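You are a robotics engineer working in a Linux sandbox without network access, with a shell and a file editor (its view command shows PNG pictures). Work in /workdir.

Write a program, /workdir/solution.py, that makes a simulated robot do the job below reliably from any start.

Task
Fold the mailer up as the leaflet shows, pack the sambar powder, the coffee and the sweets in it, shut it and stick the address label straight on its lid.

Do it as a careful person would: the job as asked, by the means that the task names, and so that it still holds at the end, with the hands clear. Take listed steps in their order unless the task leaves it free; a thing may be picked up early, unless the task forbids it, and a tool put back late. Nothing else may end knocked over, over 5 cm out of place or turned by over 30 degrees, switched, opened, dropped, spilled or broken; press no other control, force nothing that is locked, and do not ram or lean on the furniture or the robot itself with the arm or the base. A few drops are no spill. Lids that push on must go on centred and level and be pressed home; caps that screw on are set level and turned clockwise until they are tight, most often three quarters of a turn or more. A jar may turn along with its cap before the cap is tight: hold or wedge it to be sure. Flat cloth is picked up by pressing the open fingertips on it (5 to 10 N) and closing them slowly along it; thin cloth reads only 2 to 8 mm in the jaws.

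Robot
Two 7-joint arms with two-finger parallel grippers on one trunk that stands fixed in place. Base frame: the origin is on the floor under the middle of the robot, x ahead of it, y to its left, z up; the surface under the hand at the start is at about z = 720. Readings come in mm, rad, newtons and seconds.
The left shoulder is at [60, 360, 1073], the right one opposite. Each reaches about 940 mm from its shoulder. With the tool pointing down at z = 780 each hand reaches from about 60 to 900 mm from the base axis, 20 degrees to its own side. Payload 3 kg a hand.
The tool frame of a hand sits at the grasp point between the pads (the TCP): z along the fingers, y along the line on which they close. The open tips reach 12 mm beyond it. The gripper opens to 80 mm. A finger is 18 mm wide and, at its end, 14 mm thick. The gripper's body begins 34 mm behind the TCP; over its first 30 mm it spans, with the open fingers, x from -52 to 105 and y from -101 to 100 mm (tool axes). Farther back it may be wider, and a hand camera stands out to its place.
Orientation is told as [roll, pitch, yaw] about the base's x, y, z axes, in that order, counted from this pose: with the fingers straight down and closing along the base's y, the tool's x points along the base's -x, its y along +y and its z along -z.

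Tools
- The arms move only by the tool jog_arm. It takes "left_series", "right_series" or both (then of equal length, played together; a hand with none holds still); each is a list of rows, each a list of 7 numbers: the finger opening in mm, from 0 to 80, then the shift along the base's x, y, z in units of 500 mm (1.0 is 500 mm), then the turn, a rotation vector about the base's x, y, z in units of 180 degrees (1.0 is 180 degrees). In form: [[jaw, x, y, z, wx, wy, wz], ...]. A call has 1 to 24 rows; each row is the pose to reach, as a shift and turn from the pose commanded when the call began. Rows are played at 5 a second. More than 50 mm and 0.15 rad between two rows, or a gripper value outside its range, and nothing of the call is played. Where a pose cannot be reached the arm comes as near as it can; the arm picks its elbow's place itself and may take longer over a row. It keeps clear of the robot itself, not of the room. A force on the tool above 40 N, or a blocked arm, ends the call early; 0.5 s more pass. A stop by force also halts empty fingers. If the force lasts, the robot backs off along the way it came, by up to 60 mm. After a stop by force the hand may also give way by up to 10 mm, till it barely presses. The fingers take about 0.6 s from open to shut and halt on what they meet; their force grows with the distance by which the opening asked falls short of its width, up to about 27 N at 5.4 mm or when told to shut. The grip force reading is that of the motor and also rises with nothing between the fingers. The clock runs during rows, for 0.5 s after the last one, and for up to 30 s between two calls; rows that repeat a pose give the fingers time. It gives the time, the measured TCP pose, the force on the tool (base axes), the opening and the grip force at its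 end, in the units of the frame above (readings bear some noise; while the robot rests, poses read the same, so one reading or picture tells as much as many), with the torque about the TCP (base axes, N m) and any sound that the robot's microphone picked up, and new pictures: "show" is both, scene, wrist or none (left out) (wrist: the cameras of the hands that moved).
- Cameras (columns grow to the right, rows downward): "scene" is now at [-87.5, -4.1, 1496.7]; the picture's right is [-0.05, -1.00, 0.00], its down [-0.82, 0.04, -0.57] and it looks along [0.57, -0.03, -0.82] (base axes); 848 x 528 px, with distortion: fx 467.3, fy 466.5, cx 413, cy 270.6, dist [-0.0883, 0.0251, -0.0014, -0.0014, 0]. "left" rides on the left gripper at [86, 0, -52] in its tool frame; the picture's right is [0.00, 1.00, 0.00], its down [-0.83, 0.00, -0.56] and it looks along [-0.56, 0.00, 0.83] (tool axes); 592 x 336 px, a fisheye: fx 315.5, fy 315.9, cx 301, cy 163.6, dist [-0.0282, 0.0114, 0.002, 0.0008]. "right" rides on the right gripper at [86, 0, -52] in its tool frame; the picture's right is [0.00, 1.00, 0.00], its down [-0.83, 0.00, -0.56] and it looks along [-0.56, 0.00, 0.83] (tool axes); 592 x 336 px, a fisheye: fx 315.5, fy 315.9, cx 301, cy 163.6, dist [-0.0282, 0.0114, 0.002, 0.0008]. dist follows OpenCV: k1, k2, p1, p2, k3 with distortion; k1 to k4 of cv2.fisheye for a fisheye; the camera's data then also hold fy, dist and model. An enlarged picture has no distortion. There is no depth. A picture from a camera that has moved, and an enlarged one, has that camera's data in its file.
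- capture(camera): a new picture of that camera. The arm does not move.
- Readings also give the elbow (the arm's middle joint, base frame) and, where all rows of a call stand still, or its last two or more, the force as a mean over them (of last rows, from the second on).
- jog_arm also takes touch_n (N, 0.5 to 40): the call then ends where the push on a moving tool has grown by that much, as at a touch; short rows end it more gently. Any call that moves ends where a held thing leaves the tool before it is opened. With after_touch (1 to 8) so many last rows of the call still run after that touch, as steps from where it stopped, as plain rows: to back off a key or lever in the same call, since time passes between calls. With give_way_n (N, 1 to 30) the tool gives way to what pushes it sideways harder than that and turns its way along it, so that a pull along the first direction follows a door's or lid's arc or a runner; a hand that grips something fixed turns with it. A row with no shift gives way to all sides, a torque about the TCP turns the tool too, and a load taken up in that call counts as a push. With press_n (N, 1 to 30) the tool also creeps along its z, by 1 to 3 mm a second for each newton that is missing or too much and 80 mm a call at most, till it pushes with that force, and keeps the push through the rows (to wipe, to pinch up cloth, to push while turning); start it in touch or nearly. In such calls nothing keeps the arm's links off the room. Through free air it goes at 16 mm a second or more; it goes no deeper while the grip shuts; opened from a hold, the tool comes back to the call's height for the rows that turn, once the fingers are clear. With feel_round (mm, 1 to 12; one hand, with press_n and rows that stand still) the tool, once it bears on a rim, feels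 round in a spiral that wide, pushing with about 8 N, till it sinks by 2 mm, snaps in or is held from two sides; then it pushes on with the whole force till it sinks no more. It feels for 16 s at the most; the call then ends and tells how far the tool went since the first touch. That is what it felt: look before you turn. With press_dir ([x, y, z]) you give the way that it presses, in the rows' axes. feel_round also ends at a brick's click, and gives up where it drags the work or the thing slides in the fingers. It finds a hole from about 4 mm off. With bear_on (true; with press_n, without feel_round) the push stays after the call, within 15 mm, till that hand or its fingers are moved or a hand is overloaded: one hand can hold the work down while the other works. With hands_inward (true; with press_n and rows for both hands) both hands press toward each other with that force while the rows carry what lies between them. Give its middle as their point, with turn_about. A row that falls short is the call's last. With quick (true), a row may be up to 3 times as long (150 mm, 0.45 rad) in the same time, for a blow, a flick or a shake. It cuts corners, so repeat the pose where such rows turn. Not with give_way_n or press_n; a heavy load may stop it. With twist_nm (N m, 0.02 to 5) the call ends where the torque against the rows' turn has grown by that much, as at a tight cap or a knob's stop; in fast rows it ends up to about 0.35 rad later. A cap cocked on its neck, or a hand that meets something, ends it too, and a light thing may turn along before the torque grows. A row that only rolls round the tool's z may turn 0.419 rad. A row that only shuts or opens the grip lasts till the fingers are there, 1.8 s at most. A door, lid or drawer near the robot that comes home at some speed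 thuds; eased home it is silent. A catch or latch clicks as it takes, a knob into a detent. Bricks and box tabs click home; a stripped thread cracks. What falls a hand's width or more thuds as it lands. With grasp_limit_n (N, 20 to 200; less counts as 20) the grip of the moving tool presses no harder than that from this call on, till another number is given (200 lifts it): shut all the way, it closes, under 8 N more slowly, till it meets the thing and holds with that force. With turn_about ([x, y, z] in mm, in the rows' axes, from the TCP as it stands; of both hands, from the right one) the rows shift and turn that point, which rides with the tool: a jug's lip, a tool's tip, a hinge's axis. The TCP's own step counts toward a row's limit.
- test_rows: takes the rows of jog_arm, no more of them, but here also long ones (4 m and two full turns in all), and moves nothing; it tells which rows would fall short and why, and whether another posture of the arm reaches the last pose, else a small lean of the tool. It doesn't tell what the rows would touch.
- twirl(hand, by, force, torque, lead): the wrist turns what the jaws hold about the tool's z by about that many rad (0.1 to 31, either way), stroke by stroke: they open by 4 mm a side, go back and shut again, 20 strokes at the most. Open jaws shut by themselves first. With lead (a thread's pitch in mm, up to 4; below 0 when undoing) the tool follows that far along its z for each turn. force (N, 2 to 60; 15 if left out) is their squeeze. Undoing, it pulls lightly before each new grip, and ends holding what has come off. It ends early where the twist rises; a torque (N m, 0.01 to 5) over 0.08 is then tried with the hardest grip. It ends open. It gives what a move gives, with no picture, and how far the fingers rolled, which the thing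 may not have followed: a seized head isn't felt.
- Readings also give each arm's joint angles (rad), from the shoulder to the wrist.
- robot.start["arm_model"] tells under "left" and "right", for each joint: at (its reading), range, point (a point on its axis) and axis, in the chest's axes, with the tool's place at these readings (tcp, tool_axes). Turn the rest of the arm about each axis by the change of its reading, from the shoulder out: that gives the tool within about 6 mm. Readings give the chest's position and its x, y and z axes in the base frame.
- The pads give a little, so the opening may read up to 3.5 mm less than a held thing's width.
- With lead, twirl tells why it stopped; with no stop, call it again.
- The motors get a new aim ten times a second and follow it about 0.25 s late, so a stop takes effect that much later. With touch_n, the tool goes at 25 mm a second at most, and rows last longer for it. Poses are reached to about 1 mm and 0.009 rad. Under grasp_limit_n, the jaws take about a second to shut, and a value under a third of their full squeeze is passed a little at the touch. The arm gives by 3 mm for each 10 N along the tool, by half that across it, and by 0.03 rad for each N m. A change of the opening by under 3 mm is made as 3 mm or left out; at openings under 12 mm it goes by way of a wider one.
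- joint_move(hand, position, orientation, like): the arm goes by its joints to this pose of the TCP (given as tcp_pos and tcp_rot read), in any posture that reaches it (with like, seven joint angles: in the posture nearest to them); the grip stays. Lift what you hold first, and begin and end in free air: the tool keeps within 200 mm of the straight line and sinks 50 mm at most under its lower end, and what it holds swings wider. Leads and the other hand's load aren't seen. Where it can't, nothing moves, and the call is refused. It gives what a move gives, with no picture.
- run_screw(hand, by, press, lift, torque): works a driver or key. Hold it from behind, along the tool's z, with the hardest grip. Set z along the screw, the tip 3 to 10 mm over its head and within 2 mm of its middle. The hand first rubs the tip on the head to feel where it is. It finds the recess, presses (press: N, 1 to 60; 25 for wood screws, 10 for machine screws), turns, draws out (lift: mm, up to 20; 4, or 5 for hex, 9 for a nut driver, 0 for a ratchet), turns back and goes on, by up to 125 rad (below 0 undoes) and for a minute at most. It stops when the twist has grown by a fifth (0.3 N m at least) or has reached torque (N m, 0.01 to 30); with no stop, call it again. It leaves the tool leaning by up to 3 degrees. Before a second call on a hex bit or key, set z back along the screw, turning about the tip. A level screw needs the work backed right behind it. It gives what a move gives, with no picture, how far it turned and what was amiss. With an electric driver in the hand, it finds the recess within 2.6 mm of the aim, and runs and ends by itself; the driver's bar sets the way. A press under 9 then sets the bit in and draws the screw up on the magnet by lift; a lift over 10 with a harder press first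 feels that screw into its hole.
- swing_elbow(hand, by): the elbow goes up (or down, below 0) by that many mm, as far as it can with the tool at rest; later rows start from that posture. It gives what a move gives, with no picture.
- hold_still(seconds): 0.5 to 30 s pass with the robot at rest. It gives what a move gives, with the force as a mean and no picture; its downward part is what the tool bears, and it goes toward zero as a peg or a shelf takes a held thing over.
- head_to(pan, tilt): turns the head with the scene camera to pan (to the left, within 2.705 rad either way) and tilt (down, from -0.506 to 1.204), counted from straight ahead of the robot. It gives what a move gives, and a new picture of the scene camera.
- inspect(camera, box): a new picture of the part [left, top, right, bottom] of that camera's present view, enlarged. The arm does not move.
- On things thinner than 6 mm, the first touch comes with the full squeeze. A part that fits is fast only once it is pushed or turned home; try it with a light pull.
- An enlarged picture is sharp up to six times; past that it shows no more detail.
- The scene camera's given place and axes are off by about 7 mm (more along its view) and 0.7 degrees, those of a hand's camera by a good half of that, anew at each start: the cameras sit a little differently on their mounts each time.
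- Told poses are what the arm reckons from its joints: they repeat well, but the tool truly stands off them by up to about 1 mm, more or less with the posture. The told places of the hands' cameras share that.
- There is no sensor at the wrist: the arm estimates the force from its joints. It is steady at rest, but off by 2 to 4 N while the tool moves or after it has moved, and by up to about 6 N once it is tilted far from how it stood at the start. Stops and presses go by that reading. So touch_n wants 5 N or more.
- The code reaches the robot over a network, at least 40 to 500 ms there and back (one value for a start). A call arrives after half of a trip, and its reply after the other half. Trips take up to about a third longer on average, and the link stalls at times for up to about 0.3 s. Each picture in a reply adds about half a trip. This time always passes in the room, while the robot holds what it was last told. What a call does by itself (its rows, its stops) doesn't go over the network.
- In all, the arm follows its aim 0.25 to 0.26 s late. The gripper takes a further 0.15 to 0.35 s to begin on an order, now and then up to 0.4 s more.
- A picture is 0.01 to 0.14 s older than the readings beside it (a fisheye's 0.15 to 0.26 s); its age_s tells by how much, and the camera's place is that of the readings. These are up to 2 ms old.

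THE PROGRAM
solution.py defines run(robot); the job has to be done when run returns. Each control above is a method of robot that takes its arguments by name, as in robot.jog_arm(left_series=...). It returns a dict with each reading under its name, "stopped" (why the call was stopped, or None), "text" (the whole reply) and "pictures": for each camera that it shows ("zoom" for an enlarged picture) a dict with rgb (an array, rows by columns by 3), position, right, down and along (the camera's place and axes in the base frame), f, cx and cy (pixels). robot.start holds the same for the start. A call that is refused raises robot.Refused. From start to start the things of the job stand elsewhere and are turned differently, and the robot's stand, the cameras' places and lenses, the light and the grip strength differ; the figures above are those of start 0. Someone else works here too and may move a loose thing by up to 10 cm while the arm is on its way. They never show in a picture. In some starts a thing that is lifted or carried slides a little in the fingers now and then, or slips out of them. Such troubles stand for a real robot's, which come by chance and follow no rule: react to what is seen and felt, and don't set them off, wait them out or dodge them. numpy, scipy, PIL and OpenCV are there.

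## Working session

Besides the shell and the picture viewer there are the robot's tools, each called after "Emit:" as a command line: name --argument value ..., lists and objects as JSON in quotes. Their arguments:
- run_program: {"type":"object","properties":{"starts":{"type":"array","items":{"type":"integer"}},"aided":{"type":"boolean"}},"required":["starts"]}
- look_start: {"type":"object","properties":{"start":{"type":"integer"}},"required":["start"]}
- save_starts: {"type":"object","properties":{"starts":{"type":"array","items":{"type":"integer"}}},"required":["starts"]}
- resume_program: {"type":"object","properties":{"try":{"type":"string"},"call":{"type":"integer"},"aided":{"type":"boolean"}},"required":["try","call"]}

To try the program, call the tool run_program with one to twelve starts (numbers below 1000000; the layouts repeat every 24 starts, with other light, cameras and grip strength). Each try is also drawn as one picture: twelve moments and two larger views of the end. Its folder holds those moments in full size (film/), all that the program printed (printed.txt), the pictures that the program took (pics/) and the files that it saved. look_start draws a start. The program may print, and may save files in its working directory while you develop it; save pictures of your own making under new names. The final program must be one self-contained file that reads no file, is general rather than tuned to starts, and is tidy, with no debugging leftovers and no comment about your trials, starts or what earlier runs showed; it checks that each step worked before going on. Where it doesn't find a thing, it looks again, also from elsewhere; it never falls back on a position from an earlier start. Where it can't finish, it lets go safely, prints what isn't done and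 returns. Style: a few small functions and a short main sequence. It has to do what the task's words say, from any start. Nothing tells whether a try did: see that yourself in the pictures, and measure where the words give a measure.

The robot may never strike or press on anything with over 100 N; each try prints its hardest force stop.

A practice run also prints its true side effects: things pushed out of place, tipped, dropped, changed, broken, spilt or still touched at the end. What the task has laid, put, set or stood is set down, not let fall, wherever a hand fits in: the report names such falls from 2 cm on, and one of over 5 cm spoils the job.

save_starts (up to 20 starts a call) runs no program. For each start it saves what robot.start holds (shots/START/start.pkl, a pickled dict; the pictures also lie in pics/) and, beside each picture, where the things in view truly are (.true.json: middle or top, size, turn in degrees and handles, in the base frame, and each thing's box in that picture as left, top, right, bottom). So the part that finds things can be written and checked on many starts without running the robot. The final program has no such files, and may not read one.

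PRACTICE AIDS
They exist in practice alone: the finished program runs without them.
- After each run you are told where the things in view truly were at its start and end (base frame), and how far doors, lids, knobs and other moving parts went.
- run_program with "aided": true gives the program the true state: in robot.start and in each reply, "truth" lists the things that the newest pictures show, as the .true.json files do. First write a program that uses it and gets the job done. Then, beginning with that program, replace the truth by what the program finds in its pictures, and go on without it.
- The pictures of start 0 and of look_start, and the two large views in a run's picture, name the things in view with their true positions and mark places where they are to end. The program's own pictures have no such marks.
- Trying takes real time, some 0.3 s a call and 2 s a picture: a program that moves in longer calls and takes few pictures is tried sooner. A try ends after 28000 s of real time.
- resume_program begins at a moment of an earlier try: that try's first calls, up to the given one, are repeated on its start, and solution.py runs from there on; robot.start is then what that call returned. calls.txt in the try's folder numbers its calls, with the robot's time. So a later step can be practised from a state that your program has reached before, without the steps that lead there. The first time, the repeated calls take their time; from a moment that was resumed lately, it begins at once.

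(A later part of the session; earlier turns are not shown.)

Emit:
run_program --starts '[117,116,119,99]'

```text
start 117: the program ran to its end; ended at 960 s after 526 calls; force stops 0; side effects: none; picture: runs/094_start117/film.png
truly, at the start (base frame, mm): mailer middle [413.0, 192.0, 721.0], turned -110.0 degrees; sambar powder middle [498.0, 663.0, 738.0], turned -128.0 degrees; mailer inside top [417.0, 191.0, 723.0], turned -110.0 degrees; coffee middle [568.0, 615.0, 738.0], turned -124.0 degrees; sweets middle [638.0, 567.0, 738.0], turned -120.0 degrees; address label middle [406.0, -154.0, 795.0], turned -86.0 degrees; mailer right back ear middle [455.0, 55.0, 721.0], turned to 0.0 degrees (shut 90.0, open 0.0); mailer right lid wing middle [540.0, 31.0, 721.0], turned to 0.0 degrees (shut 90.0, open 0.0); mailer back wall middle [496.0, 161.0, 721.0], turned to -0.0 degrees (shut 90.0, open 0.0); mailer right outer wall middle [369.0, 72.0, 721.0], turned to -0.0 degrees (shut 90.0, open 0.0); mailer lid middle [578.0, 131.0, 721.0], turned to -0.0 degrees (shut 90.0, open 0.0); mailer right wall top middle [356.0, 36.0, 721.0], turned to 0.0 degrees (shut 90.0, open 0.0); mailer left inner wall middle [483.0, 383.0, 721.0], turned to 0.0 degrees (shut 90.0, open 0.0); mailer right inner wall middle [343.0, 1.0, 721.0], turned to 0.0 degrees (shut 90.0, open 0.0); mailer left wall top middle [470.0, 348.0, 721.0], turned to 0.0 degrees (shut 90.0, open 0.0); label feeder middle [447.0, -152.0, 757.0], turned -86.0 degrees
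truly, at the end (base frame, mm): mailer middle [488.0, 119.0, 721.0], turned -97.0 degrees; address label middle [486.0, 100.0, 790.0], turned -95.0 degrees; label feeder middle [447.0, -152.0, 757.0], turned -86.0 degrees; mailer left wall top middle [498.0, 208.0, 791.0], turned to 89.0 degrees (shut 90.0, open 0.0); mailer left outer wall middle [499.0, 212.0, 756.0], turned to 89.6 degrees (shut 90.0, open 0.0); mailer left front ear middle [468.0, 212.0, 755.0], turned to 89.5 degrees (shut 90.0, open 0.0); mailer left inner wall middle [498.0, 205.0, 757.0], turned to 90.4 degrees (shut 90.0, open 0.0); mailer left lid wing middle [499.0, 198.0, 763.0], turned to 94.4 degrees (shut 90.0, open 0.0); mailer right wall top middle [478.0, 29.0, 791.0], turned to 89.1 degrees (shut 90.0, open 0.0); mailer right outer wall middle [477.0, 26.0, 756.0], turned to 89.6 degrees (shut 90.0, open 0.0); mailer right front ear middle [448.0, 33.0, 755.0], turned to 89.5 degrees (shut 90.0, open 0.0); mailer right inner wall middle [478.0, 33.0, 757.0], turned to 90.3 degrees (shut 90.0, open 0.0); mailer right lid wing middle [481.0, 39.0, 763.0], turned to 94.8 degrees (shut 90.0, open 0.0); mailer lid middle [488.0, 119.0, 788.0], turned to 91.5 degrees (shut 90.0, open 0.0); mailer front wall middle [434.0, 125.0, 756.0], turned to 89.3 degrees (shut 90.0, open 0.0); mailer tuck flap middle [437.0, 125.0, 755.0], turned to 88.1 degrees (shut 90.0, open 0.0)
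truly, parts that move: mailer right back ear turns from 90 (shut) to 0 (open) degrees: 0 at the start, -19.9 to 157.9 on the way, 89.5 at the end; mailer right lid wing turns from 90 (shut) to 0 (open) degrees: 0 at the start, 0 to 161.1 on the way, 94.8 at the end; mailer back wall turns from 90 (shut) to 0 (open) degrees: -0 at the start, -0 to 145 on the way, 91 at the end; mailer right outer wall turns from 90 (shut) to 0 (open) degrees: -0 at the start, -0.2 to 90.4 on the way, 89.6 at the end; mailer lid turns from 90 (shut) to 0 (open) degrees: -0 at the start, -1.6 to 91.5 on the way, 91.5 at the end; mailer right wall top turns from 90 (shut) to 0 (open) degrees: 0 at the start, 0 to 99.2 on the way, 89.1 at the end; mailer left inner wall turns from 90 (shut) to 0 (open) degrees: 0 at the start, 0 to 100.2 on the way, 90.4 at the end; mailer right inner wall turns from 90 (shut) to 0 (open) degrees: 0 at the start, 0 to 100.2 on the way, 90.3 at the end
The mailer is folded, packed, shut and labelled.

start 116: the program ran to its end; ended at 1136 s after 564 calls; force stops 0; side effects: none; picture: runs/094_start116/film.png
truly, at the start (base frame, mm): mailer middle [466.0, 124.0, 721.0], turned -32.0 degrees; sambar powder middle [657.0, 508.0, 738.0], turned 97.0 degrees; mailer inside top [469.0, 128.0, 723.0], turned -32.0 degrees; coffee middle [573.0, 491.0, 738.0], turned 101.0 degrees; sweets middle [490.0, 475.0, 738.0], turned 105.0 degrees; address label middle [389.0, -172.0, 795.0], turned -115.0 degrees; mailer right inner wall middle [640.0, 18.0, 721.0], turned to 0.0 degrees (shut 90.0, open 0.0); mailer right wall top middle [608.0, 37.0, 721.0], turned to 0.0 degrees (shut 90.0, open 0.0); mailer right outer wall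 middle [576.0, 57.0, 721.0], turned to -0.0 degrees (shut 90.0, open 0.0); mailer right back ear middle [609.0, 139.0, 721.0], turned to 0.0 degrees (shut 90.0, open 0.0); mailer right front ear middle [518.0, -10.0, 721.0], turned to -0.0 degrees (shut 90.0, open 0.0); mailer leaflet middle [941.0, 72.0, 853.0], turned -102.0 degrees; mailer right lid wing middle [650.0, 217.0, 721.0], turned to 0.0 degrees (shut 90.0, open 0.0); mailer back wall middle [513.0, 200.0, 721.0], turned to -0.0 degrees (shut 90.0, open 0.0); mailer left lid wing middle [466.0, 330.0, 721.0], turned to 0.0 degrees (shut 90.0, open 0.0); mailer front wall middle [420.0, 49.0, 721.0], turned to 0.0 degrees (shut 90.0, open 0.0)
truly, at the end (base frame, mm): mailer middle [501.0, 79.0, 721.0], turned -94.0 degrees; address label middle [498.0, 60.0, 790.0], turned -92.0 degrees; label feeder middle [426.0, -189.0, 757.0], turned -115.0 degrees; mailer left wall top middle [507.0, 169.0, 791.0], turned to 90.2 degrees (shut 90.0, open 0.0); mailer left outer wall middle [507.0, 172.0, 756.0], turned to 89.6 degrees (shut 90.0, open 0.0); mailer left front ear middle [477.0, 171.0, 755.0], turned to 89.5 degrees (shut 90.0, open 0.0); mailer left inner wall middle [507.0, 165.0, 757.0], turned to 89.2 degrees (shut 90.0, open 0.0); mailer left lid wing middle [508.0, 159.0, 763.0], turned to 94.6 degrees (shut 90.0, open 0.0); mailer right wall top middle [495.0, -11.0, 791.0], turned to 89.2 degrees (shut 90.0, open 0.0); mailer right outer wall middle [495.0, -14.0, 756.0], turned to 89.6 degrees (shut 90.0, open 0.0); mailer right front ear middle [465.0, -9.0, 755.0], turned to 89.5 degrees (shut 90.0, open 0.0); mailer right inner wall middle [495.0, -7.0, 757.0], turned to 90.2 degrees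 (shut 90.0, open 0.0); mailer right lid wing middle [498.0, -1.0, 763.0], turned to 94.2 degrees (shut 90.0, open 0.0); mailer lid middle [501.0, 79.0, 788.0], turned to 91.5 degrees (shut 90.0, open 0.0); mailer front wall middle [447.0, 82.0, 756.0], turned to 89.3 degrees (shut 90.0, open 0.0); mailer tuck flap middle [450.0, 82.0, 755.0], turned to 88.1 degrees (shut 90.0, open 0.0)
truly, parts that move: mailer right inner wall turns from 90 (shut) to 0 (open) degrees: 0 at the start, -0.2 to 100.5 on the way, 90.2 at the end; mailer right wall top turns from 90 (shut) to 0 (open) degrees: 0 at the start, -0.1 to 98.3 on the way, 89.2 at the end; mailer right outer wall turns from 90 (shut) to 0 (open) degrees: -0 at the start, -0 to 90.4 on the way, 89.6 at the end; mailer right back ear turns from 90 (shut) to 0 (open) degrees: 0 at the start, -20.3 to 156.2 on the way, 89.5 at the end; mailer right front ear turns from 90 (shut) to 0 (open) degrees: -0 at the start, -0 to 151.1 on the way, 89.5 at the end; mailer right lid wing turns from 90 (shut) to 0 (open) degrees: 0 at the start, 0 to 159.5 on the way, 94.2 at the end; mailer back wall turns from 90 (shut) to 0 (open) degrees: -0 at the start, -0 to 145.1 on the way, 91 at the end; mailer left lid wing turns from 90 (shut) to 0 (open) degrees: 0 at the start, 0 to 160 on the way, 94.6 at the end
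Could not fold the front wall: the front panel stands at -1 degrees, not 32
The mailer is folded, packed, shut and labelled.

start 119: the program ran to its end; ended at 927 s after 521 calls; force stops 1, the hardest at 40 N; side effects: none; picture: runs/094_start119/film.png
truly, at the start (base frame, mm): mailer middle [490.0, 194.0, 721.0], turned -61.0 degrees; sambar powder middle [543.0, 648.0, 738.0], turned 175.0 degrees; mailer inside top [494.0, 196.0, 723.0], turned -61.0 degrees; coffee middle [541.0, 563.0, 738.0], turned 179.0 degrees; sweets middle [539.0, 478.0, 738.0], turned -177.0 degrees; address label middle [371.0, -192.0, 795.0], turned -108.0 degrees; mailer right inner wall middle [588.0, 16.0, 721.0], turned to 0.0 degrees (shut 90.0, open 0.0); mailer right wall top middle [570.0, 48.0, 721.0], turned to 0.0 degrees (shut 90.0, open 0.0); mailer right outer wall middle [552.0, 82.0, 721.0], turned to -0.0 degrees (shut 90.0, open 0.0); mailer right back ear middle [621.0, 136.0, 721.0], turned to 0.0 degrees (shut 90.0, open 0.0); mailer right front ear middle [468.0, 52.0, 721.0], turned to -0.0 degrees (shut 90.0, open 0.0); parcel goods board middle [541.0, 563.0, 724.0], turned 179.0 degrees; mailer right lid wing middle [696.0, 184.0, 721.0], turned to 0.0 degrees (shut 90.0, open 0.0); mailer left inner wall middle [393.0, 372.0, 721.0], turned to 0.0 degrees (shut 90.0, open 0.0); mailer back wall middle [568.0, 237.0, 721.0], turned to -0.0 degrees (shut 90.0, open 0.0); mailer front wall middle [413.0, 152.0, 721.0], turned to 0.0 degrees (shut 90.0, open 0.0)
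truly, at the end (base frame, mm): mailer middle [502.0, 60.0, 721.0], turned -92.0 degrees; address label middle [499.0, 41.0, 790.0], turned -91.0 degrees; label feeder middle [410.0, -204.0, 757.0], turned -108.0 degrees; mailer left wall top middle [505.0, 150.0, 791.0], turned to 88.8 degrees (shut 90.0, open 0.0); mailer left outer wall middle [505.0, 153.0, 756.0], turned to 89.6 degrees (shut 90.0, open 0.0); mailer left front ear middle [475.0, 151.0, 755.0], turned to 89.5 degrees (shut 90.0, open 0.0); mailer left inner wall middle [505.0, 146.0, 757.0], turned to 90.6 degrees (shut 90.0, open 0.0); mailer left lid wing middle [507.0, 140.0, 763.0], turned to 94.4 degrees (shut 90.0, open 0.0); mailer right wall top middle [498.0, -30.0, 791.0], turned to 88.3 degrees (shut 90.0, open 0.0); mailer right outer wall middle [498.0, -34.0, 756.0], turned to 89.6 degrees (shut 90.0, open 0.0); mailer right front ear middle [468.0, -29.0, 755.0], turned to 89.5 degrees (shut 90.0, open 0.0); mailer right inner wall middle [499.0, -26.0, 757.0], turned to 91.1 degrees (shut 90.0, open 0.0); mailer right lid wing middle [501.0, -20.0, 763.0], turned to 93.8 degrees (shut 90.0, open 0.0); mailer lid middle [502.0, 60.0, 788.0], turned to 91.5 degrees (shut 90.0, open 0.0); mailer front wall middle [447.0, 62.0, 756.0], turned to 89.4 degrees (shut 90.0, open 0.0); mailer tuck flap middle [450.0, 62.0, 755.0], turned to 88.1 degrees (shut 90.0, open 0.0)
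truly, parts that move: mailer right inner wall turns from 90 (shut) to 0 (open) degrees: 0 at the start, 0 to 105.5 on the way, 91.1 at the end; mailer right wall top turns from 90 (shut) to 0 (open) degrees: 0 at the start, 0 to 98.4 on the way, 88.3 at the end; mailer right outer wall turns from 90 (shut) to 0 (open) degrees: -0 at the start, -0.8 to 90.4 on the way, 89.6 at the end; mailer right back ear turns from 90 (shut) to 0 (open) degrees: 0 at the start, -19.4 to 157.6 on the way, 89.5 at the end; mailer right front ear turns from 90 (shut) to 0 (open) degrees: -0 at the start, -1 to 150.8 on the way, 89.5 at the end; mailer right lid wing turns from 90 (shut) to 0 (open) degrees: 0 at the start, 0 to 159.2 on the way, 93.8 at the end; mailer left inner wall turns from 90 (shut) to 0 (open) degrees: 0 at the start, 0 to 106.7 on the way, 90.6 at the end; mailer back wall turns from 90 (shut) to 0 (open) degrees: -0 at the start, -0.1 to 144.8 on the way, 91 at the end
The mailer is folded, packed, shut and labelled.

start 99: the program ran to its end; ended at 1074 s after 528 calls; force stops 0; side effects: none; picture: runs/094_start99/film.png
truly, at the start (base frame, mm): mailer middle [375.0, 193.0, 721.0], turned -90.0 degrees; sambar powder middle [432.0, 492.0, 738.0], turned -36.0 degrees; mailer inside top [379.0, 193.0, 723.0], turned -90.0 degrees; coffee middle [478.0, 563.0, 738.0], turned -32.0 degrees; sweets middle [524.0, 635.0, 738.0], turned -28.0 degrees; address label middle [338.0, -176.0, 795.0], turned -120.0 degrees; mailer left inner wall middle [373.0, 396.0, 721.0], turned to 0.0 degrees (shut 90.0, open 0.0); mailer left wall top middle [373.0, 359.0, 721.0], turned to 0.0 degrees (shut 90.0, open 0.0); mailer left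 outer wall middle [374.0, 321.0, 721.0], turned to -0.0 degrees (shut 90.0, open 0.0); mailer right back ear middle [463.0, 80.0, 721.0], turned to 0.0 degrees (shut 90.0, open 0.0); mailer right lid wing middle [551.0, 87.0, 721.0], turned to 0.0 degrees (shut 90.0, open 0.0); mailer left back ear middle [461.0, 308.0, 721.0], turned to 0.0 degrees (shut 90.0, open 0.0); mailer right wall top middle [376.0, 27.0, 721.0], turned to 0.0 degrees (shut 90.0, open 0.0); mailer right outer wall middle [376.0, 65.0, 721.0], turned to -0.0 degrees (shut 90.0, open 0.0); parcel goods board middle [478.0, 563.0, 724.0], turned -32.0 degrees; mailer right inner wall middle [376.0, -10.0, 721.0], turned to 0.0 degrees (shut 90.0, open 0.0)
truly, at the end (base frame, mm): mailer middle [501.0, 70.0, 721.0], turned -96.0 degrees; address label middle [498.0, 54.0, 790.0], turned -96.0 degrees; label feeder middle [374.0, -198.0, 757.0], turned -119.0 degrees; mailer left wall top middle [510.0, 160.0, 791.0], turned to 88.8 degrees (shut 90.0, open 0.0); mailer left outer wall middle [510.0, 163.0, 756.0], turned to 89.6 degrees (shut 90.0, open 0.0); mailer left front ear middle [480.0, 163.0, 755.0], turned to 89.5 degrees (shut 90.0, open 0.0); mailer left lid wing middle [511.0, 150.0, 763.0], turned to 92.6 degrees (shut 90.0, open 0.0); mailer left inner wall middle [510.0, 156.0, 757.0], turned to 90.7 degrees (shut 90.0, open 0.0); mailer right wall top middle [493.0, -20.0, 791.0], turned to 82.3 degrees (shut 90.0, open 0.0); mailer right outer wall middle [492.0, -23.0, 756.0], turned to 89.6 degrees (shut 90.0, open 0.0); mailer right front ear middle [462.0, -17.0, 755.0], turned to 89.5 degrees (shut 90.0, open 0.0); mailer right inner wall middle [493.0, -16.0, 757.0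], turned to 97.1 degrees (shut 90.0, open 0.0); mailer right lid wing middle [495.0, -10.0, 763.0], turned to 94.8 degrees (shut 90.0, open 0.0); mailer lid middle [502.0, 70.0, 788.0], turned to 91.5 degrees (shut 90.0, open 0.0); mailer front wall middle [447.0, 75.0, 756.0], turned to 89.4 degrees (shut 90.0, open 0.0); mailer tuck flap middle [450.0, 75.0, 755.0], turned to 88.1 degrees (shut 90.0, open 0.0)
truly, parts that move: mailer left inner wall turns from 90 (shut) to 0 (open) degrees: 0 at the start, -0.1 to 106.8 on the way, 90.7 at the end; mailer left wall top turns from 90 (shut) to 0 (open) degrees: 0 at the start, -0.3 to 95.5 on the way, 88.8 at the end; mailer left outer wall turns from 90 (shut) to 0 (open) degrees: -0 at the start, -0 to 90.4 on the way, 89.6 at the end; mailer right back ear turns from 90 (shut) to 0 (open) degrees: 0 at the start, -20.3 to 157.8 on the way, 89.5 at the end; mailer right lid wing turns from 90 (shut) to 0 (open) degrees: 0 at the start, 0 to 160.8 on the way, 94.8 at the end; mailer left back ear turns from 90 (shut) to 0 (open) degrees: 0 at the start, -20.3 to 144.9 on the way, 89.5 at the end; mailer right wall top turns from 90 (shut) to 0 (open) degrees: 0 at the start, 0 to 98.6 on the way, 82.3 at the end; mailer right outer wall turns from 90 (shut) to 0 (open) degrees: -0 at the start, -1.3 to 90.4 on the way, 89.6 at the end
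The mailer is folded, packed, shut and labelled.
```

View /workdir/runs/094_start99/film.png

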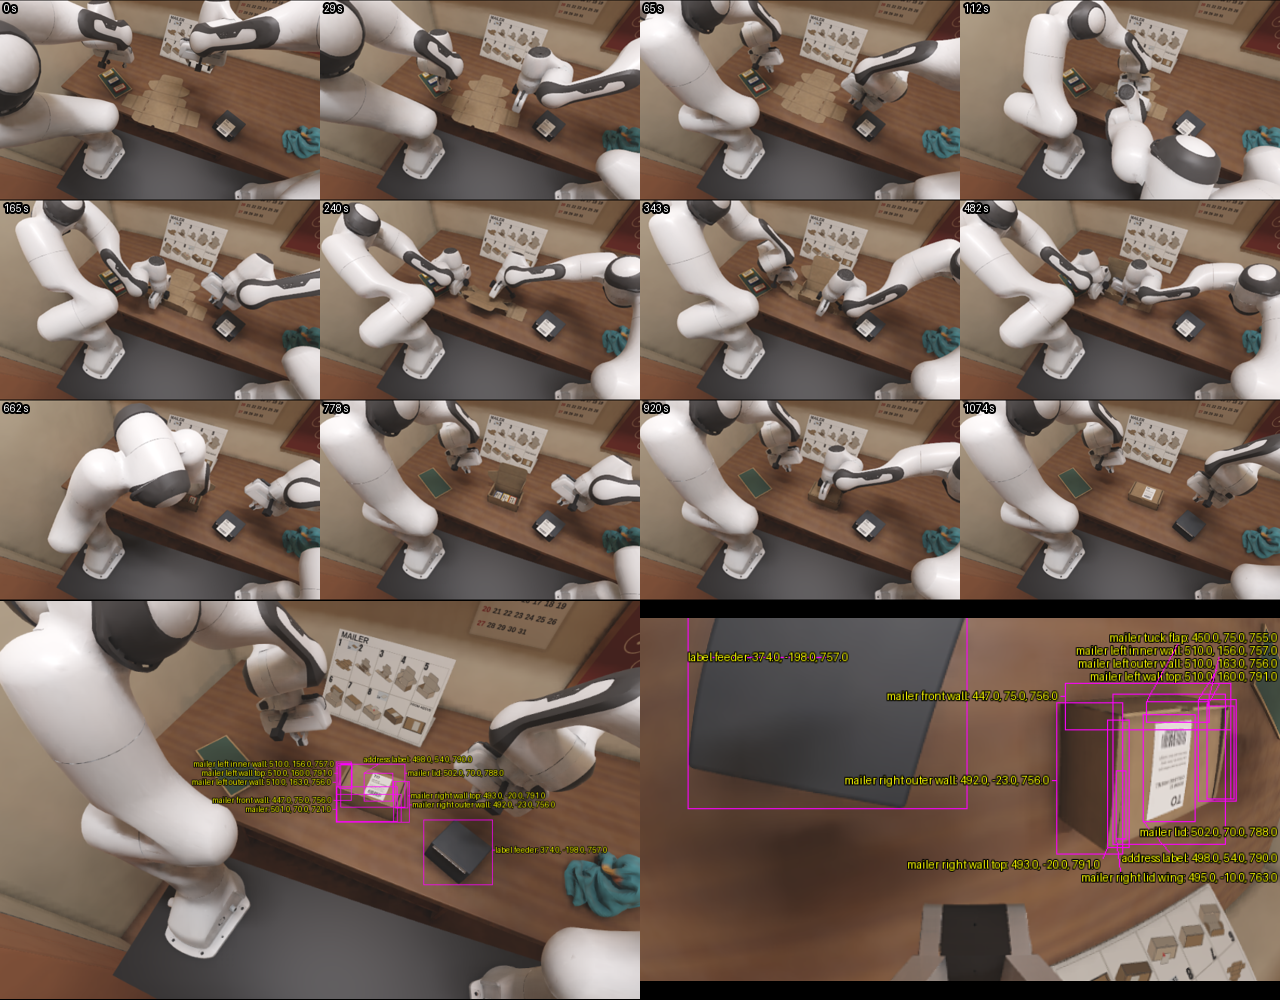

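```bash
cd /workdir && cp solution.py final_v2.py; ls runs/094_start99 runs/094_start99/film; grep -n -i "click" runs/094_start99/calls.txt | cut -c1-300 | head -20; head -5 runs/094_start99/calls.txt | cut -c1-300; grep -n -i "stop" runs/094_start119/calls.txt | cut -c1-400 | head
```

```text
runs/094_start99:
calls.txt
film
film.png
pics
printed.txt
solution.py

runs/094_start99/film:
00_0s.png
01_29s.png
02_65s.png
03_112s.png
04_165s.png
05_240s.png
06_343s.png
07_482s.png
08_662s.png
09_778s.png
10_920s.png
11_1074s.png
1 1.2 s hold_still
2 1.5 s capture
3 4.4 s jog_arm
4 5.4 s jog_arm
5 7.1 s joint_move
```

```bash
cd /workdir && sed -n 1,139p p3_steps.py && sed -n 219,400p p3_steps.py
```

```text
# ---------------------------------------------------------------- holding and moving the mailer

def hover(F, u=230, v=-30, z=170):
    return F.way((u, v, z), attitude(0, 22, 12))


def pressing(F, u, v, R, jaw, depth):
    """Waypoints that set the fingertips down on the flat card and press."""
    tool = foremost(R, -Z, jaw)
    return [F.way((u, v, z), R, jaw, step, tool) for z, step in ((130, FAST), (30, 25), (7, 8), (3 - depth, CREEP))]


def lift_off(arms, hand, by=110):
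    return [arms.raised(hand, 12, 4), arms.raised(hand, by)]


def carried(way, start, goal):
    """Waypoints that take a hand along while the mailer's frame goes from start to goal."""
    point, R = start.local(way.p), start.axes.T @ way.R
    scale = np.array([1, 1, 4])
    return [Frame(*pose / scale).way(point, R, way.jaw, tool=(0, 0, 0))
            for pose in between([start.pose * scale, goal.pose * scale], 12)]


def drag(arms, M, goal):
    """Slides the flat blank under the fingertips of both hands."""
    arms.move_both({hand: pressing(M.of(hand), 125, 0, attitude(25 * SIDE[hand], 0, 20), 0, 4) for hand in SIDE})
    arms.move_both({hand: carried(arms.at[hand], M, goal) for hand in SIDE})
    arms.move_both({hand: lift_off(arms, hand) for hand in SIDE})


def hold_front(arms, M, hand, u=62, lean=15):
    """Pinches the front wall upright and bears on it a little."""
    F, R = M.of(hand), attitude(90, lean)
    arms.move(hand, [F.way((u + lean, -85, 140), R, 50), F.way((u + lean, -60, 85), R, 50, 25), F.way((u, -57, 39), R, 50, BRISK)]
              + [F.way((u, -54.5, 39), R, jaw) for jaw in (30, 15, 0, 0)] + [F.way((u, -54.5, 36), R, 0, CREEP)])
    if not 1.5 < arms.gap(hand) < 5:
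        raise Trouble('the front wall is not in the jaws')


def carry(arms, hand, M, goal):
    """Slides the mailer by its pinched front wall."""
    arms.move(hand, [arms.raised(hand, 3, CREEP)])
    arms.move_both({each: carried(arms.at[each], M, goal) for each in SIDE})
    arms.move(hand, [arms.raised(hand, -3, CREEP)])


def let_go(arms, M, hand):
    arms.move(hand, arms.jaws(hand, 45, 45))
    up = arms.drawn_back(hand, 60, 25)
    arms.move(hand, [up, up._replace(p=up.p + M.axes @ (0, -10, 40)), hover(M.of(hand))])


def tipping(F, way, angles):
    """Waypoints that tip the held mailer onto the flap on the holder's side."""
    pivot = F.world((165, 0, 0))
    turns = [rot(F.axes[:, 1], F.side * angle) for angle in angles]
    return [Way(pivot + R @ (way.p - pivot) + min(angle, 4) * Z, R @ way.R, 0, FAST) for R, angle in zip(turns, angles)]


# ---------------------------------------------------------------- folding

def pry_front(arms, M):
    """Lifts the front wall by the friction of a fingertip's corner on its edge."""
    F, R = M.of('right'), attitude(-25, 0, 2)
    tool = foremost(R, Y)

    def at(angle, reach, z, step):
        c, s = arc(angle)
        return F.way((40, -54 + min(4, angle / 3) - reach * c - 1.8 * s, 1.5 + z + reach * s - 1.8 * c), R, 0, step, tool)

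    arms.move('right', [at(0, 76, 90, FAST), at(0, 76, 25, 25), at(0, 76, 6, 8), at(0, 74, 1, CREEP), at(0, 62.5, 1, CREEP),
                        at(0, 62.5, -1.8, CREEP), at(0, 62.5, -1.8, CREEP)])
    arms.move('right', [at(a, np.interp(a, [20, 50], [62.5, 64]), 0, SLOW) for a in [1, 2, *range(4, 68, 3)]])
    arms.move('right', [at(67, 76, 0, 4), at(67, 95, 0, BRISK), at(15, 100, 0, FAST)])


def crease_front(arms, M):
    F = M.of('right')

    def at(angle, reach, step=BRISK):
        c, s = arc(angle)
        R = attitude(0, 0, -np.interp(angle, [90, 135], [20, 28]))
        return F.way((50, -54 - reach * c - 1.5 * s, 1.5 + reach * s - 1.5 * c), R, 0, step, (-9, 0, TIP))

    arms.move('right', [at(10, 92), at(10, 72)] + [at(*key) for key in between([(10, 72), (40, 50), (60, 50)], 5)]
              + [at(a, 50) for a in (70, 80, 90, 100, 110, 120, 128, 133, 136, 138, 140)])
    arms.wait(8)
    arms.move('right', [at(a, 50) for a in range(123, 50, -12)] + [at(66, 95, FAST), hover(F)])


def behind_back(angle, reach, u):
    """A point on the outside of the back wall or of the lid in line with it."""
    c, s = arc(angle)
    return np.array([u, 54 + reach * c + 1.5 * s, 1.5 + reach * s - 1.5 * c])


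def fork(M, angle, reach, u, follow, swing, lean, step=FAST):
    """The open right hand round the side of the tuck flap, one finger behind it."""
    return M.way(behind_back(angle, reach, u), rot(X, follow) @ rot(Z, swing) @ attitude(0, lean), 80, step, (0, -40, TIP))


def lift_back(arms, M):
    """Tips the held blank to get a finger under the tuck flap, and lifts lid and back wall off the table by it."""
    L, grip = M.of('left'), arms.at['left']
    arms.move_both({'left': tipping(L, grip, range(3, 16, 3)), 'right': [fork(M, 40, 230, 190, 0, 0, 30)]})
    arms.move('right', [fork(M, 20, 210, 165, 0, 0, 55), fork(M, 9, 202, 140, 0, 0, 55, 20), fork(M, 9, 202, 54, 0, 0, 55, BRISK)])
    arms.move('left', tipping(L, grip, (12, 9, 6, 4, 2, 1)))
    arms.move('left', arms.jaws('left', 45, 45))
    arms.move('left', [arms.raised('left', 70, 25)] + pressing(L, 50, -20, attitude(0, 24, 8), 40, 7))
    keys = [(9, 202, 54, 0, 0, 55), (15, 204, 54, 8, 8, 64), (40, 210, 53, 36, 32, 78), (65, 211, 50, 62, 50, 88), (75, 211, 50, 70, 52, 90)]
    arms.move('right', [fork(M, *key) for key in between(keys, 7)])
    arms.wait(1)
    arms.move('right', [fork(M, *key) for key in between([keys[-1], (38, 211, 50, 36, 36, 80)], 8)])
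    arms.move('left', lift_off(arms, 'left'))


def swing_back(arms, M):
    keys = [(38, 211, 50, 36, 36, 80), (65, 211, 45, 62, 58, 88), (85, 211, 40, 80, 72, 90), (120, 208, 35, 80, 75, 90)]
    arms.move('right', [fork(M, *key) for key in between(keys, 7)])
    arms.wait(3)
    arms.move('right', [fork(M, a, 210, 35, 80, 75, 90) for a in range(112, 50, -8)] + [fork(M, 56, 265, 35, 70, 75, 90, 25)])


def crease_back(arms, M):
    F = M.of('right')

    def at(angle, reach, lean, step=FAST):
        return F.way(behind_back(angle, reach, 25), attitude(90, 12, lean), 0, step, (0, THICK, TIP))

    arms.move('right', arms.jaws('right', 40, 0) + [at(55, 255, 12), at(49, 218, 14, 20)] + [at(a, 206, min(a / 3, 35)) for a in range(55, 128, 8)]
              + [at(130, 85, 35, 20), at(134, 64, 32, 10), at(148, 64, 26, 2.5)])
    arms.wait(10)
    arms.move('right', [at(134, 64, 32, 10), at(130, 85, 35, 20)] + [at(a, 206, min(a / 3, 35), 30) for a in range(124, 70, -8)]
              + [at(76, 270, 12), F.way((230, 60, 290), attitude(90)), F.way((280, 0, 250), attitude(90))])
```

```bash
cd /workdir && cat p7_main.py p9_run.py p4_pack.py
```

```text
# ---------------------------------------------------------------- the stages; each can be begun anew

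def begin(arms, eyes, *doubtful, left=ELBOW_UP, right=ELBOW_OUT):
    """Brings both hands beside the mailer, with the wrists out of each other's way, and looks at it."""
    for hand, posture in (('left', left), ('right', right)):
        arms.unwind(hand, hover(eyes.M.of(hand)), posture)
    return eyes.look(*doubtful)


def aside(M):
    """The left elbow goes the farther out, the farther to the left the mailer lies."""
    return ELBOW_ASIDE + np.clip((M.pose[1] - 60) / 140, 0, 1) * (ELBOW_OUT - ELBOW_ASIDE)


def hold(arms, eyes, hand, *where):
    hold_front(arms, eyes.M, hand, *where)
    eyes.folds['front'] = 90
    return eyes.confirm()


def place_blank(arms, eyes):
    M = eyes.look()
    goal = best_place(eyes, ['left', 'right', 'flat'], 'at the back')
    if not goal.near(M, 1):
        drag(arms, M, goal)
        eyes.M = goal
    arms.move_both({hand: [hover(goal.of(hand))] for hand in SIDE})
    if not eyes.look().near(goal, 15):
        raise Trouble('the blank has not followed the hands')


def place_box(arms, eyes, holder, goal):
    if not goal.near(eyes.M, 1):
        carry(arms, holder, eyes.M, goal)
        eyes.M = goal
        eyes.confirm()
    return eyes.M


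def fold_front(arms, eyes):
    M = begin(arms, eyes, 'front', right=ELBOW_IN)
    arms.move('left', pressing(M.of('left'), -15, 30, rot(Z, -26.5) @ attitude(0, 0, 35), 60, 7))
    if eyes.folds['front'] < 20:
        pry_front(arms, eyes.expect('front', 0, 20))
        eyes.expect('front', 32, 13)
    crease_front(arms, eyes.M)
    arms.move('left', lift_off(arms, 'left') + [hover(M.of('left'))])
    eyes.expect('front', 80, 12)


def fold_back(arms, eyes):
    M = begin(arms, eyes, 'back', left=aside(eyes.M))
    flat = eyes.folds['back'] < 45
    if flat:
        M = hold(arms, eyes, 'left', 30, 5)
        lift_back(arms, M)
    arms.move('left', pressing(M.of('left'), 196, 0, attitude(90, 10), 70, 9))
    if flat:
        swing_back(arms, M)
        M = eyes.expect('back', 60, 15)
    crease_back(arms, M)
    arms.move_both({'left': lift_off(arms, 'left') + [hover(M.of('left'))], 'right': [hover(M)]})
    eyes.expect('back', 85, 10)


def fold_side(arms, eyes, hand):
    """Turns the two ears in and rolls the side wall over them, till its tabs click into the base."""
    parts = back_ear, front_ear, outer, top, _ = [f'{hand} {part}' for part in ('back ear', 'front ear', 'outer', 'top', 'inner')]
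    begin(arms, eyes, *([outer, top] if eyes.folds[outer] > 25 else [outer, back_ear, front_ear]), left=aside(eyes.M))
    hold(arms, eyes, OTHER[hand])
    flaps = [side for side in SIDE if eyes.folds[side + ' inner'] < 80]
    place_box(arms, eyes, OTHER[hand], best_place(eyes, flaps, 'at the ' + hand))
    arms.unwind(hand, hover(eyes.M.of(hand)), aside(eyes.M) if hand == 'left' else ELBOW_OUT)
    if eyes.folds[outer] < 25:
        for ear, push in ((back_ear, push_back_ear), (front_ear, push_front_ear)):
            if eyes.folds[ear] < 76:
                push(arms, eyes.M, hand)
                eyes.expect(ear, 85, 20)
        raise_side(arms, eyes.M, hand)
        eyes.expect(outer, 48, 20)
    if eyes.folds['back'] < 85:
        square_back(arms, eyes.M, hand)
        eyes.expect('back', 86, 9)
    eyes.folds.update(dict.fromkeys(parts[2:], 55.0))
    roll_side(arms, eyes.M, hand)
    eyes.settle('front', 'back', *parts)
    eyes.look()
    if hand == 'right':
        place_box(arms, eyes, 'left', best_place(eyes, [], 'all round'))
    let_go(arms, eyes.M, OTHER[hand])


def seek(arms, eyes, scout, patch, z, approach):
    """Finds a thing on one hand's side of the table, and again from close by. Gives the hand that is there, and the thing's frame."""
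    for u, v in ((380, -50), (220, -80), (470, 40)):
        arms.move(scout, [HOME.of(scout).way((u, v, 260), attitude(0, 0, 20), 80)])
        found, score = find_patch(eyes.view(scout), patch, HOME.of(scout).moved(u, v + 70), z, 300)
        for _ in range(3):
            if score < 0.5:
                break
            aim, hand = found, approach(arms, found)
            found, score = find_patch(eyes.view(hand), patch, aim, z, 130)
            if score > 0.5 and found.near(aim, 20):
                return hand, found
    raise Trouble('it is nowhere to be seen')


def make_way(arms, eyes, C):
    """Slides the box away from a carton that lies too near it for the hand."""
    spot = eyes.M.local(C.origin)[:2]
    away = spot.clip((-93, -54), (93, 54)) - spot
    if 0 < np.linalg.norm(away) < 95:
        arms.move('left', [hover(eyes.M.of('left'))])
        M = hold(arms, eyes, 'right')
        let_go(arms, place_box(arms, eyes, 'right', M.moved(*away * (105 / np.linalg.norm(away) - 1))), 'right')
        arms.move('right', [hover(eyes.M, 330)])
        approach_carton(arms, C)


def stow(arms, eyes, patch, u, least):
    """Checks that the carton lies in the box, and slides one at the side into its place, clear of the lid's flaps."""
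    M = eyes.M
    found, score = find_patch(eyes.view('left'), patch, M.moved(u, 0), 21, 40, 40)
    spot, goal = M.local(found.origin), M.moved(1.05 * u, 2)
    if score > 0.55 and spot[0] * u > 1200 and np.linalg.norm(goal.local(found.origin) / (4, 9, 1)) > 1:
        shove(arms, over_place(M.moved(0, spot[1]), spot[0], 24, 0, inward=0), goal.origin - found.origin)
    arms.move('left', [over_place(M, u, 120, 48, 25), M.way((0.9 * u, -40, 150), UPRIGHT), hover(M.of('left'))])
    if score < least:
        raise Trouble('the carton has not come into the box')


def pack(arms, eyes, patch, u):
    arms.move('right', [hover(begin(arms, eyes, left=ELBOW_IN), 330)])
    _, C = seek(arms, eyes, 'left', patch, 24, approach_carton)
    make_way(arms, eyes, C)
    C, top = gauge_carton(arms, eyes, patch, C)
    pick(arms, C, top)
    try:
        put(arms, eyes.M, u)
    except Trouble:
        put_back(arms, C, top)
        arms.move('left', [arms.at_height('left', 120, 25), hover(eyes.M.of('left')), over_place(eyes.M, u, 120, 48)], grasp_limit_n=200)
        stow(arms, eyes, patch, u, 0.57)
    else:
        stow(arms, eyes, patch, u, 0.3)


def fold_in_wing(arms, eyes, hand):
    begin(arms, eyes, hand + ' wing')
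    hold(arms, eyes, OTHER[hand], 22, 5)
    M = place_box(arms, eyes, OTHER[hand], best_place(eyes, [], 'all round'))
    fold_wing(arms, M, hand)
    let_go(arms, M, OTHER[hand])
    eyes.expect(hand + ' wing', 95, 12)


def fold_tuck(arms, eyes):
    M = begin(arms, eyes, 'lid', 'tuck', right=ELBOW_UP)
    if eyes.folds['tuck'] < 38:
        crease_tuck(arms, M, (eyes.folds['tuck'], eyes.folds['lid']))
        arms.move('right', [hover(M, 260, z=210)])
        eyes.expect('tuck', 50, 14)


def shut(arms, eyes):
    M = begin(arms, eyes, 'lid', 'tuck')
    if eyes.folds['lid'] < 68:
        tuck_in(arms, M, eyes.folds['lid'])
    else:
        arms.move('right', [over_lid(M, 13, 135, 0, 61, 25)])
    press_lid(arms, M)
    eyes.folds['tuck'] = 90
    eyes.expect('lid', 90, 5)


def take_label(arms, eyes):
    begin(arms, eyes, right=ELBOW_UP)
    hand, A = seek(arms, eyes, 'right', ON_FEEDER, 75, approach_label)
    peel_label(arms, hand, A.of(hand))
    hang_label(arms, eyes, hand)
    arms.labeller = hand


def stick_label(arms, eyes):
    hand = arms.labeller
    arms.move(OTHER[hand], [hover(eyes.M.of(OTHER[hand]))])
    lay_label(arms, hand, eyes.look().moved(18, 0).of(hand), hang_label(arms, eyes, hand))
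    goal = eyes.expect('lid', 90, 5).moved(18, 0)
    found, score = find_patch(eyes.zoom(goal.world(70 * Z), 50), ON_CARD, goal, 70, 20, 30)
    if score < 0.5 or not found.near(goal, 10):
        raise Trouble('the label does not lie straight on the lid')


STAGES = [('find the blank', survey), ('make room round it', place_blank),
          ('fold the front wall', fold_front), ('fold the back wall', fold_back),
          ('fold the left side', fold_side, 'left'), ('fold the right side', fold_side, 'right'),
          *[(f'pack the {name}', pack, CARTONS[name], u) for name, u in zip(CARTONS, (45, -45, 0))],
          *[(f'fold the {hand} wing', fold_in_wing, hand) for hand in SIDE],
          ('fold the tuck flap', fold_tuck), ('shut the lid', shut),
          ('peel the label off', take_label), ('stick the label on', stick_label)]


def retreat(arms, eyes):
    """Lets go of the card and draws each hand back along its fingers, up and to its own side."""
    for hand in sorted(SIDE, key=lambda each: 1 < arms.gap(each) < 5):
        with suppress(Trouble, arms.robot.Refused):
            if 1 < arms.gap(hand) < 30:
                arms.move(hand, arms.jaws(hand, 45, 45), grasp_limit_n=200)
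            arms.move(hand, [arms.drawn_back(hand, 70, BRISK)])
            arms.move(hand, [arms.at_height(hand, 280), hover(eyes.M.of(hand), z=280)])
        with suppress(arms.robot.Refused):
            arms.swing(hand, hover(eyes.M.of(hand), z=280), ELBOW_ASIDE)


def attempt(arms, eyes, name, stage, *details):
    for _ in range(5):
        try:
            stage(arms, eyes, *details)
            return True
        except (Trouble, arms.robot.Refused) as trouble:
            print(f'Could not {name}: {trouble}')
            retreat(arms, eyes)
    return False


def run(robot):
    arms, eyes = Arms(robot), Eyes(robot)
    for done, stage in enumerate(STAGES):
        if not attempt(arms, eyes, *stage):
            print('Not done:', ', '.join(name for name, *_ in STAGES[done:]))
            return
    print('The mailer is folded, packed, shut and labelled.')


# ---------------------------------------------------------------- packing and shutting

def move_carton(arms, ways):
    arms.move('left', ways)
    if not 38 < arms.gap('left') < 47:
        raise Trouble('the carton is not in the jaws')


def over_carton(C, z, jaw, step=FAST):
    return C.way((0, 0, z), attitude(0, 0, -5), jaw, step)


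def approach_carton(arms, C):
    arms.move('left', [over_carton(C, 105, 80)])
    return 'left'


def gauge_carton(arms, eyes, patch, C):
    """Looks at the carton from just above it. Gives its frame and its height, on the board or beside it."""
    for _ in range(3):
        arms.move('left', [over_carton(C, 50, 80, 25)])
        view = eyes.view('left')
        aim, (C, score, top) = C, max(((*find_patch(view, patch, C, top, 60, 30), top) for top in (18, 23, 27)), key=lambda found: found[1])
        if score < 0.75:
            break
        shift = elbow_room(view, C, top)
        if abs(shift) > 4:
            shove(arms, over_carton(C, top, 0), C.moved(shift, 0).origin - C.origin)
            C = C.moved(shift, 0)
        elif C.near(aim, 12):
            return C, top
    raise Trouble('the carton has moved')


def elbow_room(view, C, top):
    """How far sideways a carton has to go for a finger to fit between it and the next."""
    shift = 0.0
    for patch in CARTONS.values():
        other, score = find_patch(view, patch, C, top, 90)
        u, v, _ = C.local(level_grid(other, 0, (22, 38), 2)).reshape(-1, 3).T
        if score > 0.7 and not other.near(C, 20):
            shift -= np.sign(u.mean()) * (54 - np.abs(u[np.abs(v) < 14]).min(initial=54))
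    return shift


def shove(arms, way, by):
    """Slides a carton under the shut fingertips, which the waypoint sets on its top."""
    arms.move('left', [way._replace(p=way.p + part * by + z * Z, step=step) for part, z, step in
                       ((0, 22, 25), (0, 22, 25), (0, 22, 25), (0, 4, 8), (0, -2, CREEP), (1, -2, 3), (1, 8, 3), (1, 22, 8))])


def pick(arms, C, top):
    """Takes a carton by the upper part of its long sides."""
    arms.move('left', [over_carton(C, top + 12, 60)] * 3 + [over_carton(C, top + 2, 60, 8), over_carton(C, top - 5, 60, 2)])
    if arms.measured('left', 0).p[2] > arms.at['left'].p[2] + 3:
        raise Trouble('a finger has come down on something')
    arms.move('left', [over_carton(C, top - 9, 60, 2)])
    arms.move('left', arms.jaws('left', 52, 0), grasp_limit_n=20)
    move_carton(arms, [over_carton(C, 46, 0, 8)])


def over_place(M, u, z, jaw, step=FAST, inward=0.1):
    """The hand is wider than the box, so it leans away from the near wall."""
    return M.way(((1 - inward) * u, 1, z), rot(Y, -17 * np.sign(u)) @ attitude(0, 0, -5), jaw, step)


def put(arms, M, u):
    """Brings the carton round to the front of the box, lifts it over the wall and sets it down inside."""
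    z = 19 if u else 29
    move_carton(arms, [over_carton(M.moved(*spot), height, 0, 30) for *spot, height in
                       ((-220, -40, 46), (-125, -104, 46), (0.9 * u, -104, 94), (0.9 * u, 1, 94), (0.9 * u, 1, 50))])
    move_carton(arms, [over_place(M, u, z + 14, 0), over_place(M, u, z, 0, 3, 0)])
    arms.move('left', arms.jaws('left', 48, 48))
    arms.move('left', [over_place(M, u, z + 22, 48, 4, 0.05), over_place(M, u, 120, 48, 25)], grasp_limit_n=200)


def put_back(arms, C, top):
    """Sets a carton that is still in the jaws down where it was taken from."""
    if 38 < arms.gap('left') < 47:
        arms.move('left', [arms.at_height('left', 105, BRISK), over_carton(C, 105, 0, 25), over_carton(C, top - 8, 0, 8)])
        arms.move('left', arms.jaws('left', 60, 60))


def fold_wing(arms, M, hand):
    """Pushes the wing round with one finger and squeezes it against the lid, which the other finger backs."""
    F = M.of(hand)

    def at(u, v, jaw=36, z=130, step=10):
        return F.way((u, v, z), attitude(-90, 75), jaw, step, (0, -jaw / 2, TIP))

    arms.move(hand, [F.way((260, 20, 200), attitude(-90, 40), 36), at(175, 82, z=150, step=FAST), at(122, 82, step=20),
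                     at(122, 45), at(108, 29), at(90, 26), at(49, 26)])
    arms.move(hand, [at(49, 56.5 - jaw, jaw) for jaw in (30, 24, 19, 16, 16)])
    arms.wait(6)
    arms.move(hand, [at(49, 33, 24), at(49, 26), at(110, 26), at(170, 10, z=160, step=FAST), hover(F, 270)])


def on_lid(shut, along, deep):
    """A point so far along the lid and so far inside it, with the lid swung forward from upright by shut."""
    c, s = arc(shut)
    return np.array([0, 55 - along * s - deep * c, 69.8 + along * c - deep * s])


def on_tuck(shut, fold, reach, outside=0.0):
    c, s = arc(fold)
    return on_lid(shut, 104.5 + reach * c + outside * s, reach * s - outside * c)


def crease_tuck(arms, M, start):
    """Pinches the tuck flap from the side and rolls it forward."""
    def at(fold, shut, u=57, jaw=0, step=BRISK):
        return M.way(on_tuck(shut, fold, 50) + u * X, rot(X, fold + shut) @ attitude(-90, 82), jaw, step)

    arms.move('right', [M.way((260, 20, 230), attitude(-90, 40), 50), at(*start, 120, 50, FAST)] + [at(*start, jaw=jaw) for jaw in (50, 25, 0, 0)])
    arms.move('right', [at(*key) for key in between([start, (start[0] + 15, 7), (60, 7), (90, 4)], 5)])
    arms.wait(8)
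    arms.move('right', [at(*key) for key in between([(90, 4), (50, 2)], 6)] + [at(50, 2, jaw=28)] * 2 + [at(50, 2, 140, 28)])


def tuck_in(arms, M, ajar):
    """Cages lid and tuck flap between the fingers and leads the flap in behind the front wall."""
    def cage(shut, fold, jaw=None):
        rear, front = on_lid(shut, 46, -1.5), on_tuck(shut, 111, 42, 1.5)
        lean = np.degrees(np.arctan2(front[2] - rear[2], rear[1] - front[1]))
        jaw = jaw or np.linalg.norm(front - rear)
        return M.way(on_tuck(shut, fold, 42, 1.5), attitude(90, 0, lean), jaw, BRISK, (0, jaw / 2, TIP))

    first, caged = cage(ajar + 2, 42, 80), min(ajar + 8, 44)
    arms.move('right', [M.way((220, 40, 280), attitude(0, 30), 80), first._replace(p=first.p + 120 * Z), first]
              + [cage(*key, 80) for key in between([(ajar + 2, 42), (caged, 111)], 6)])
    arms.move('right', [cage(caged, 111, jaw) for jaw in (74, 68, 63, None)] + [cage(*key) for key in between([(caged, 111), (64, 111)], 2)])


def over_lid(M, v, z, lean, jaw, step=CREEP):
    return M.way((0, v, z), attitude(90, 0, lean), jaw, step, (0, -jaw / 2, TIP))


def press_lid(arms, M):
    arms.move('right', [over_lid(M, *key) for key in ((13, 85, -11, 61), (13, 79, -5, 66), (12, 75, 0, 70), (11, 71, 6, 70))])
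    arms.wait(8)
    arms.move('right', [over_lid(M, 11, 86, 6, 70), over_lid(M, 11, 170, 6, 70, 25), hover(M)])
```

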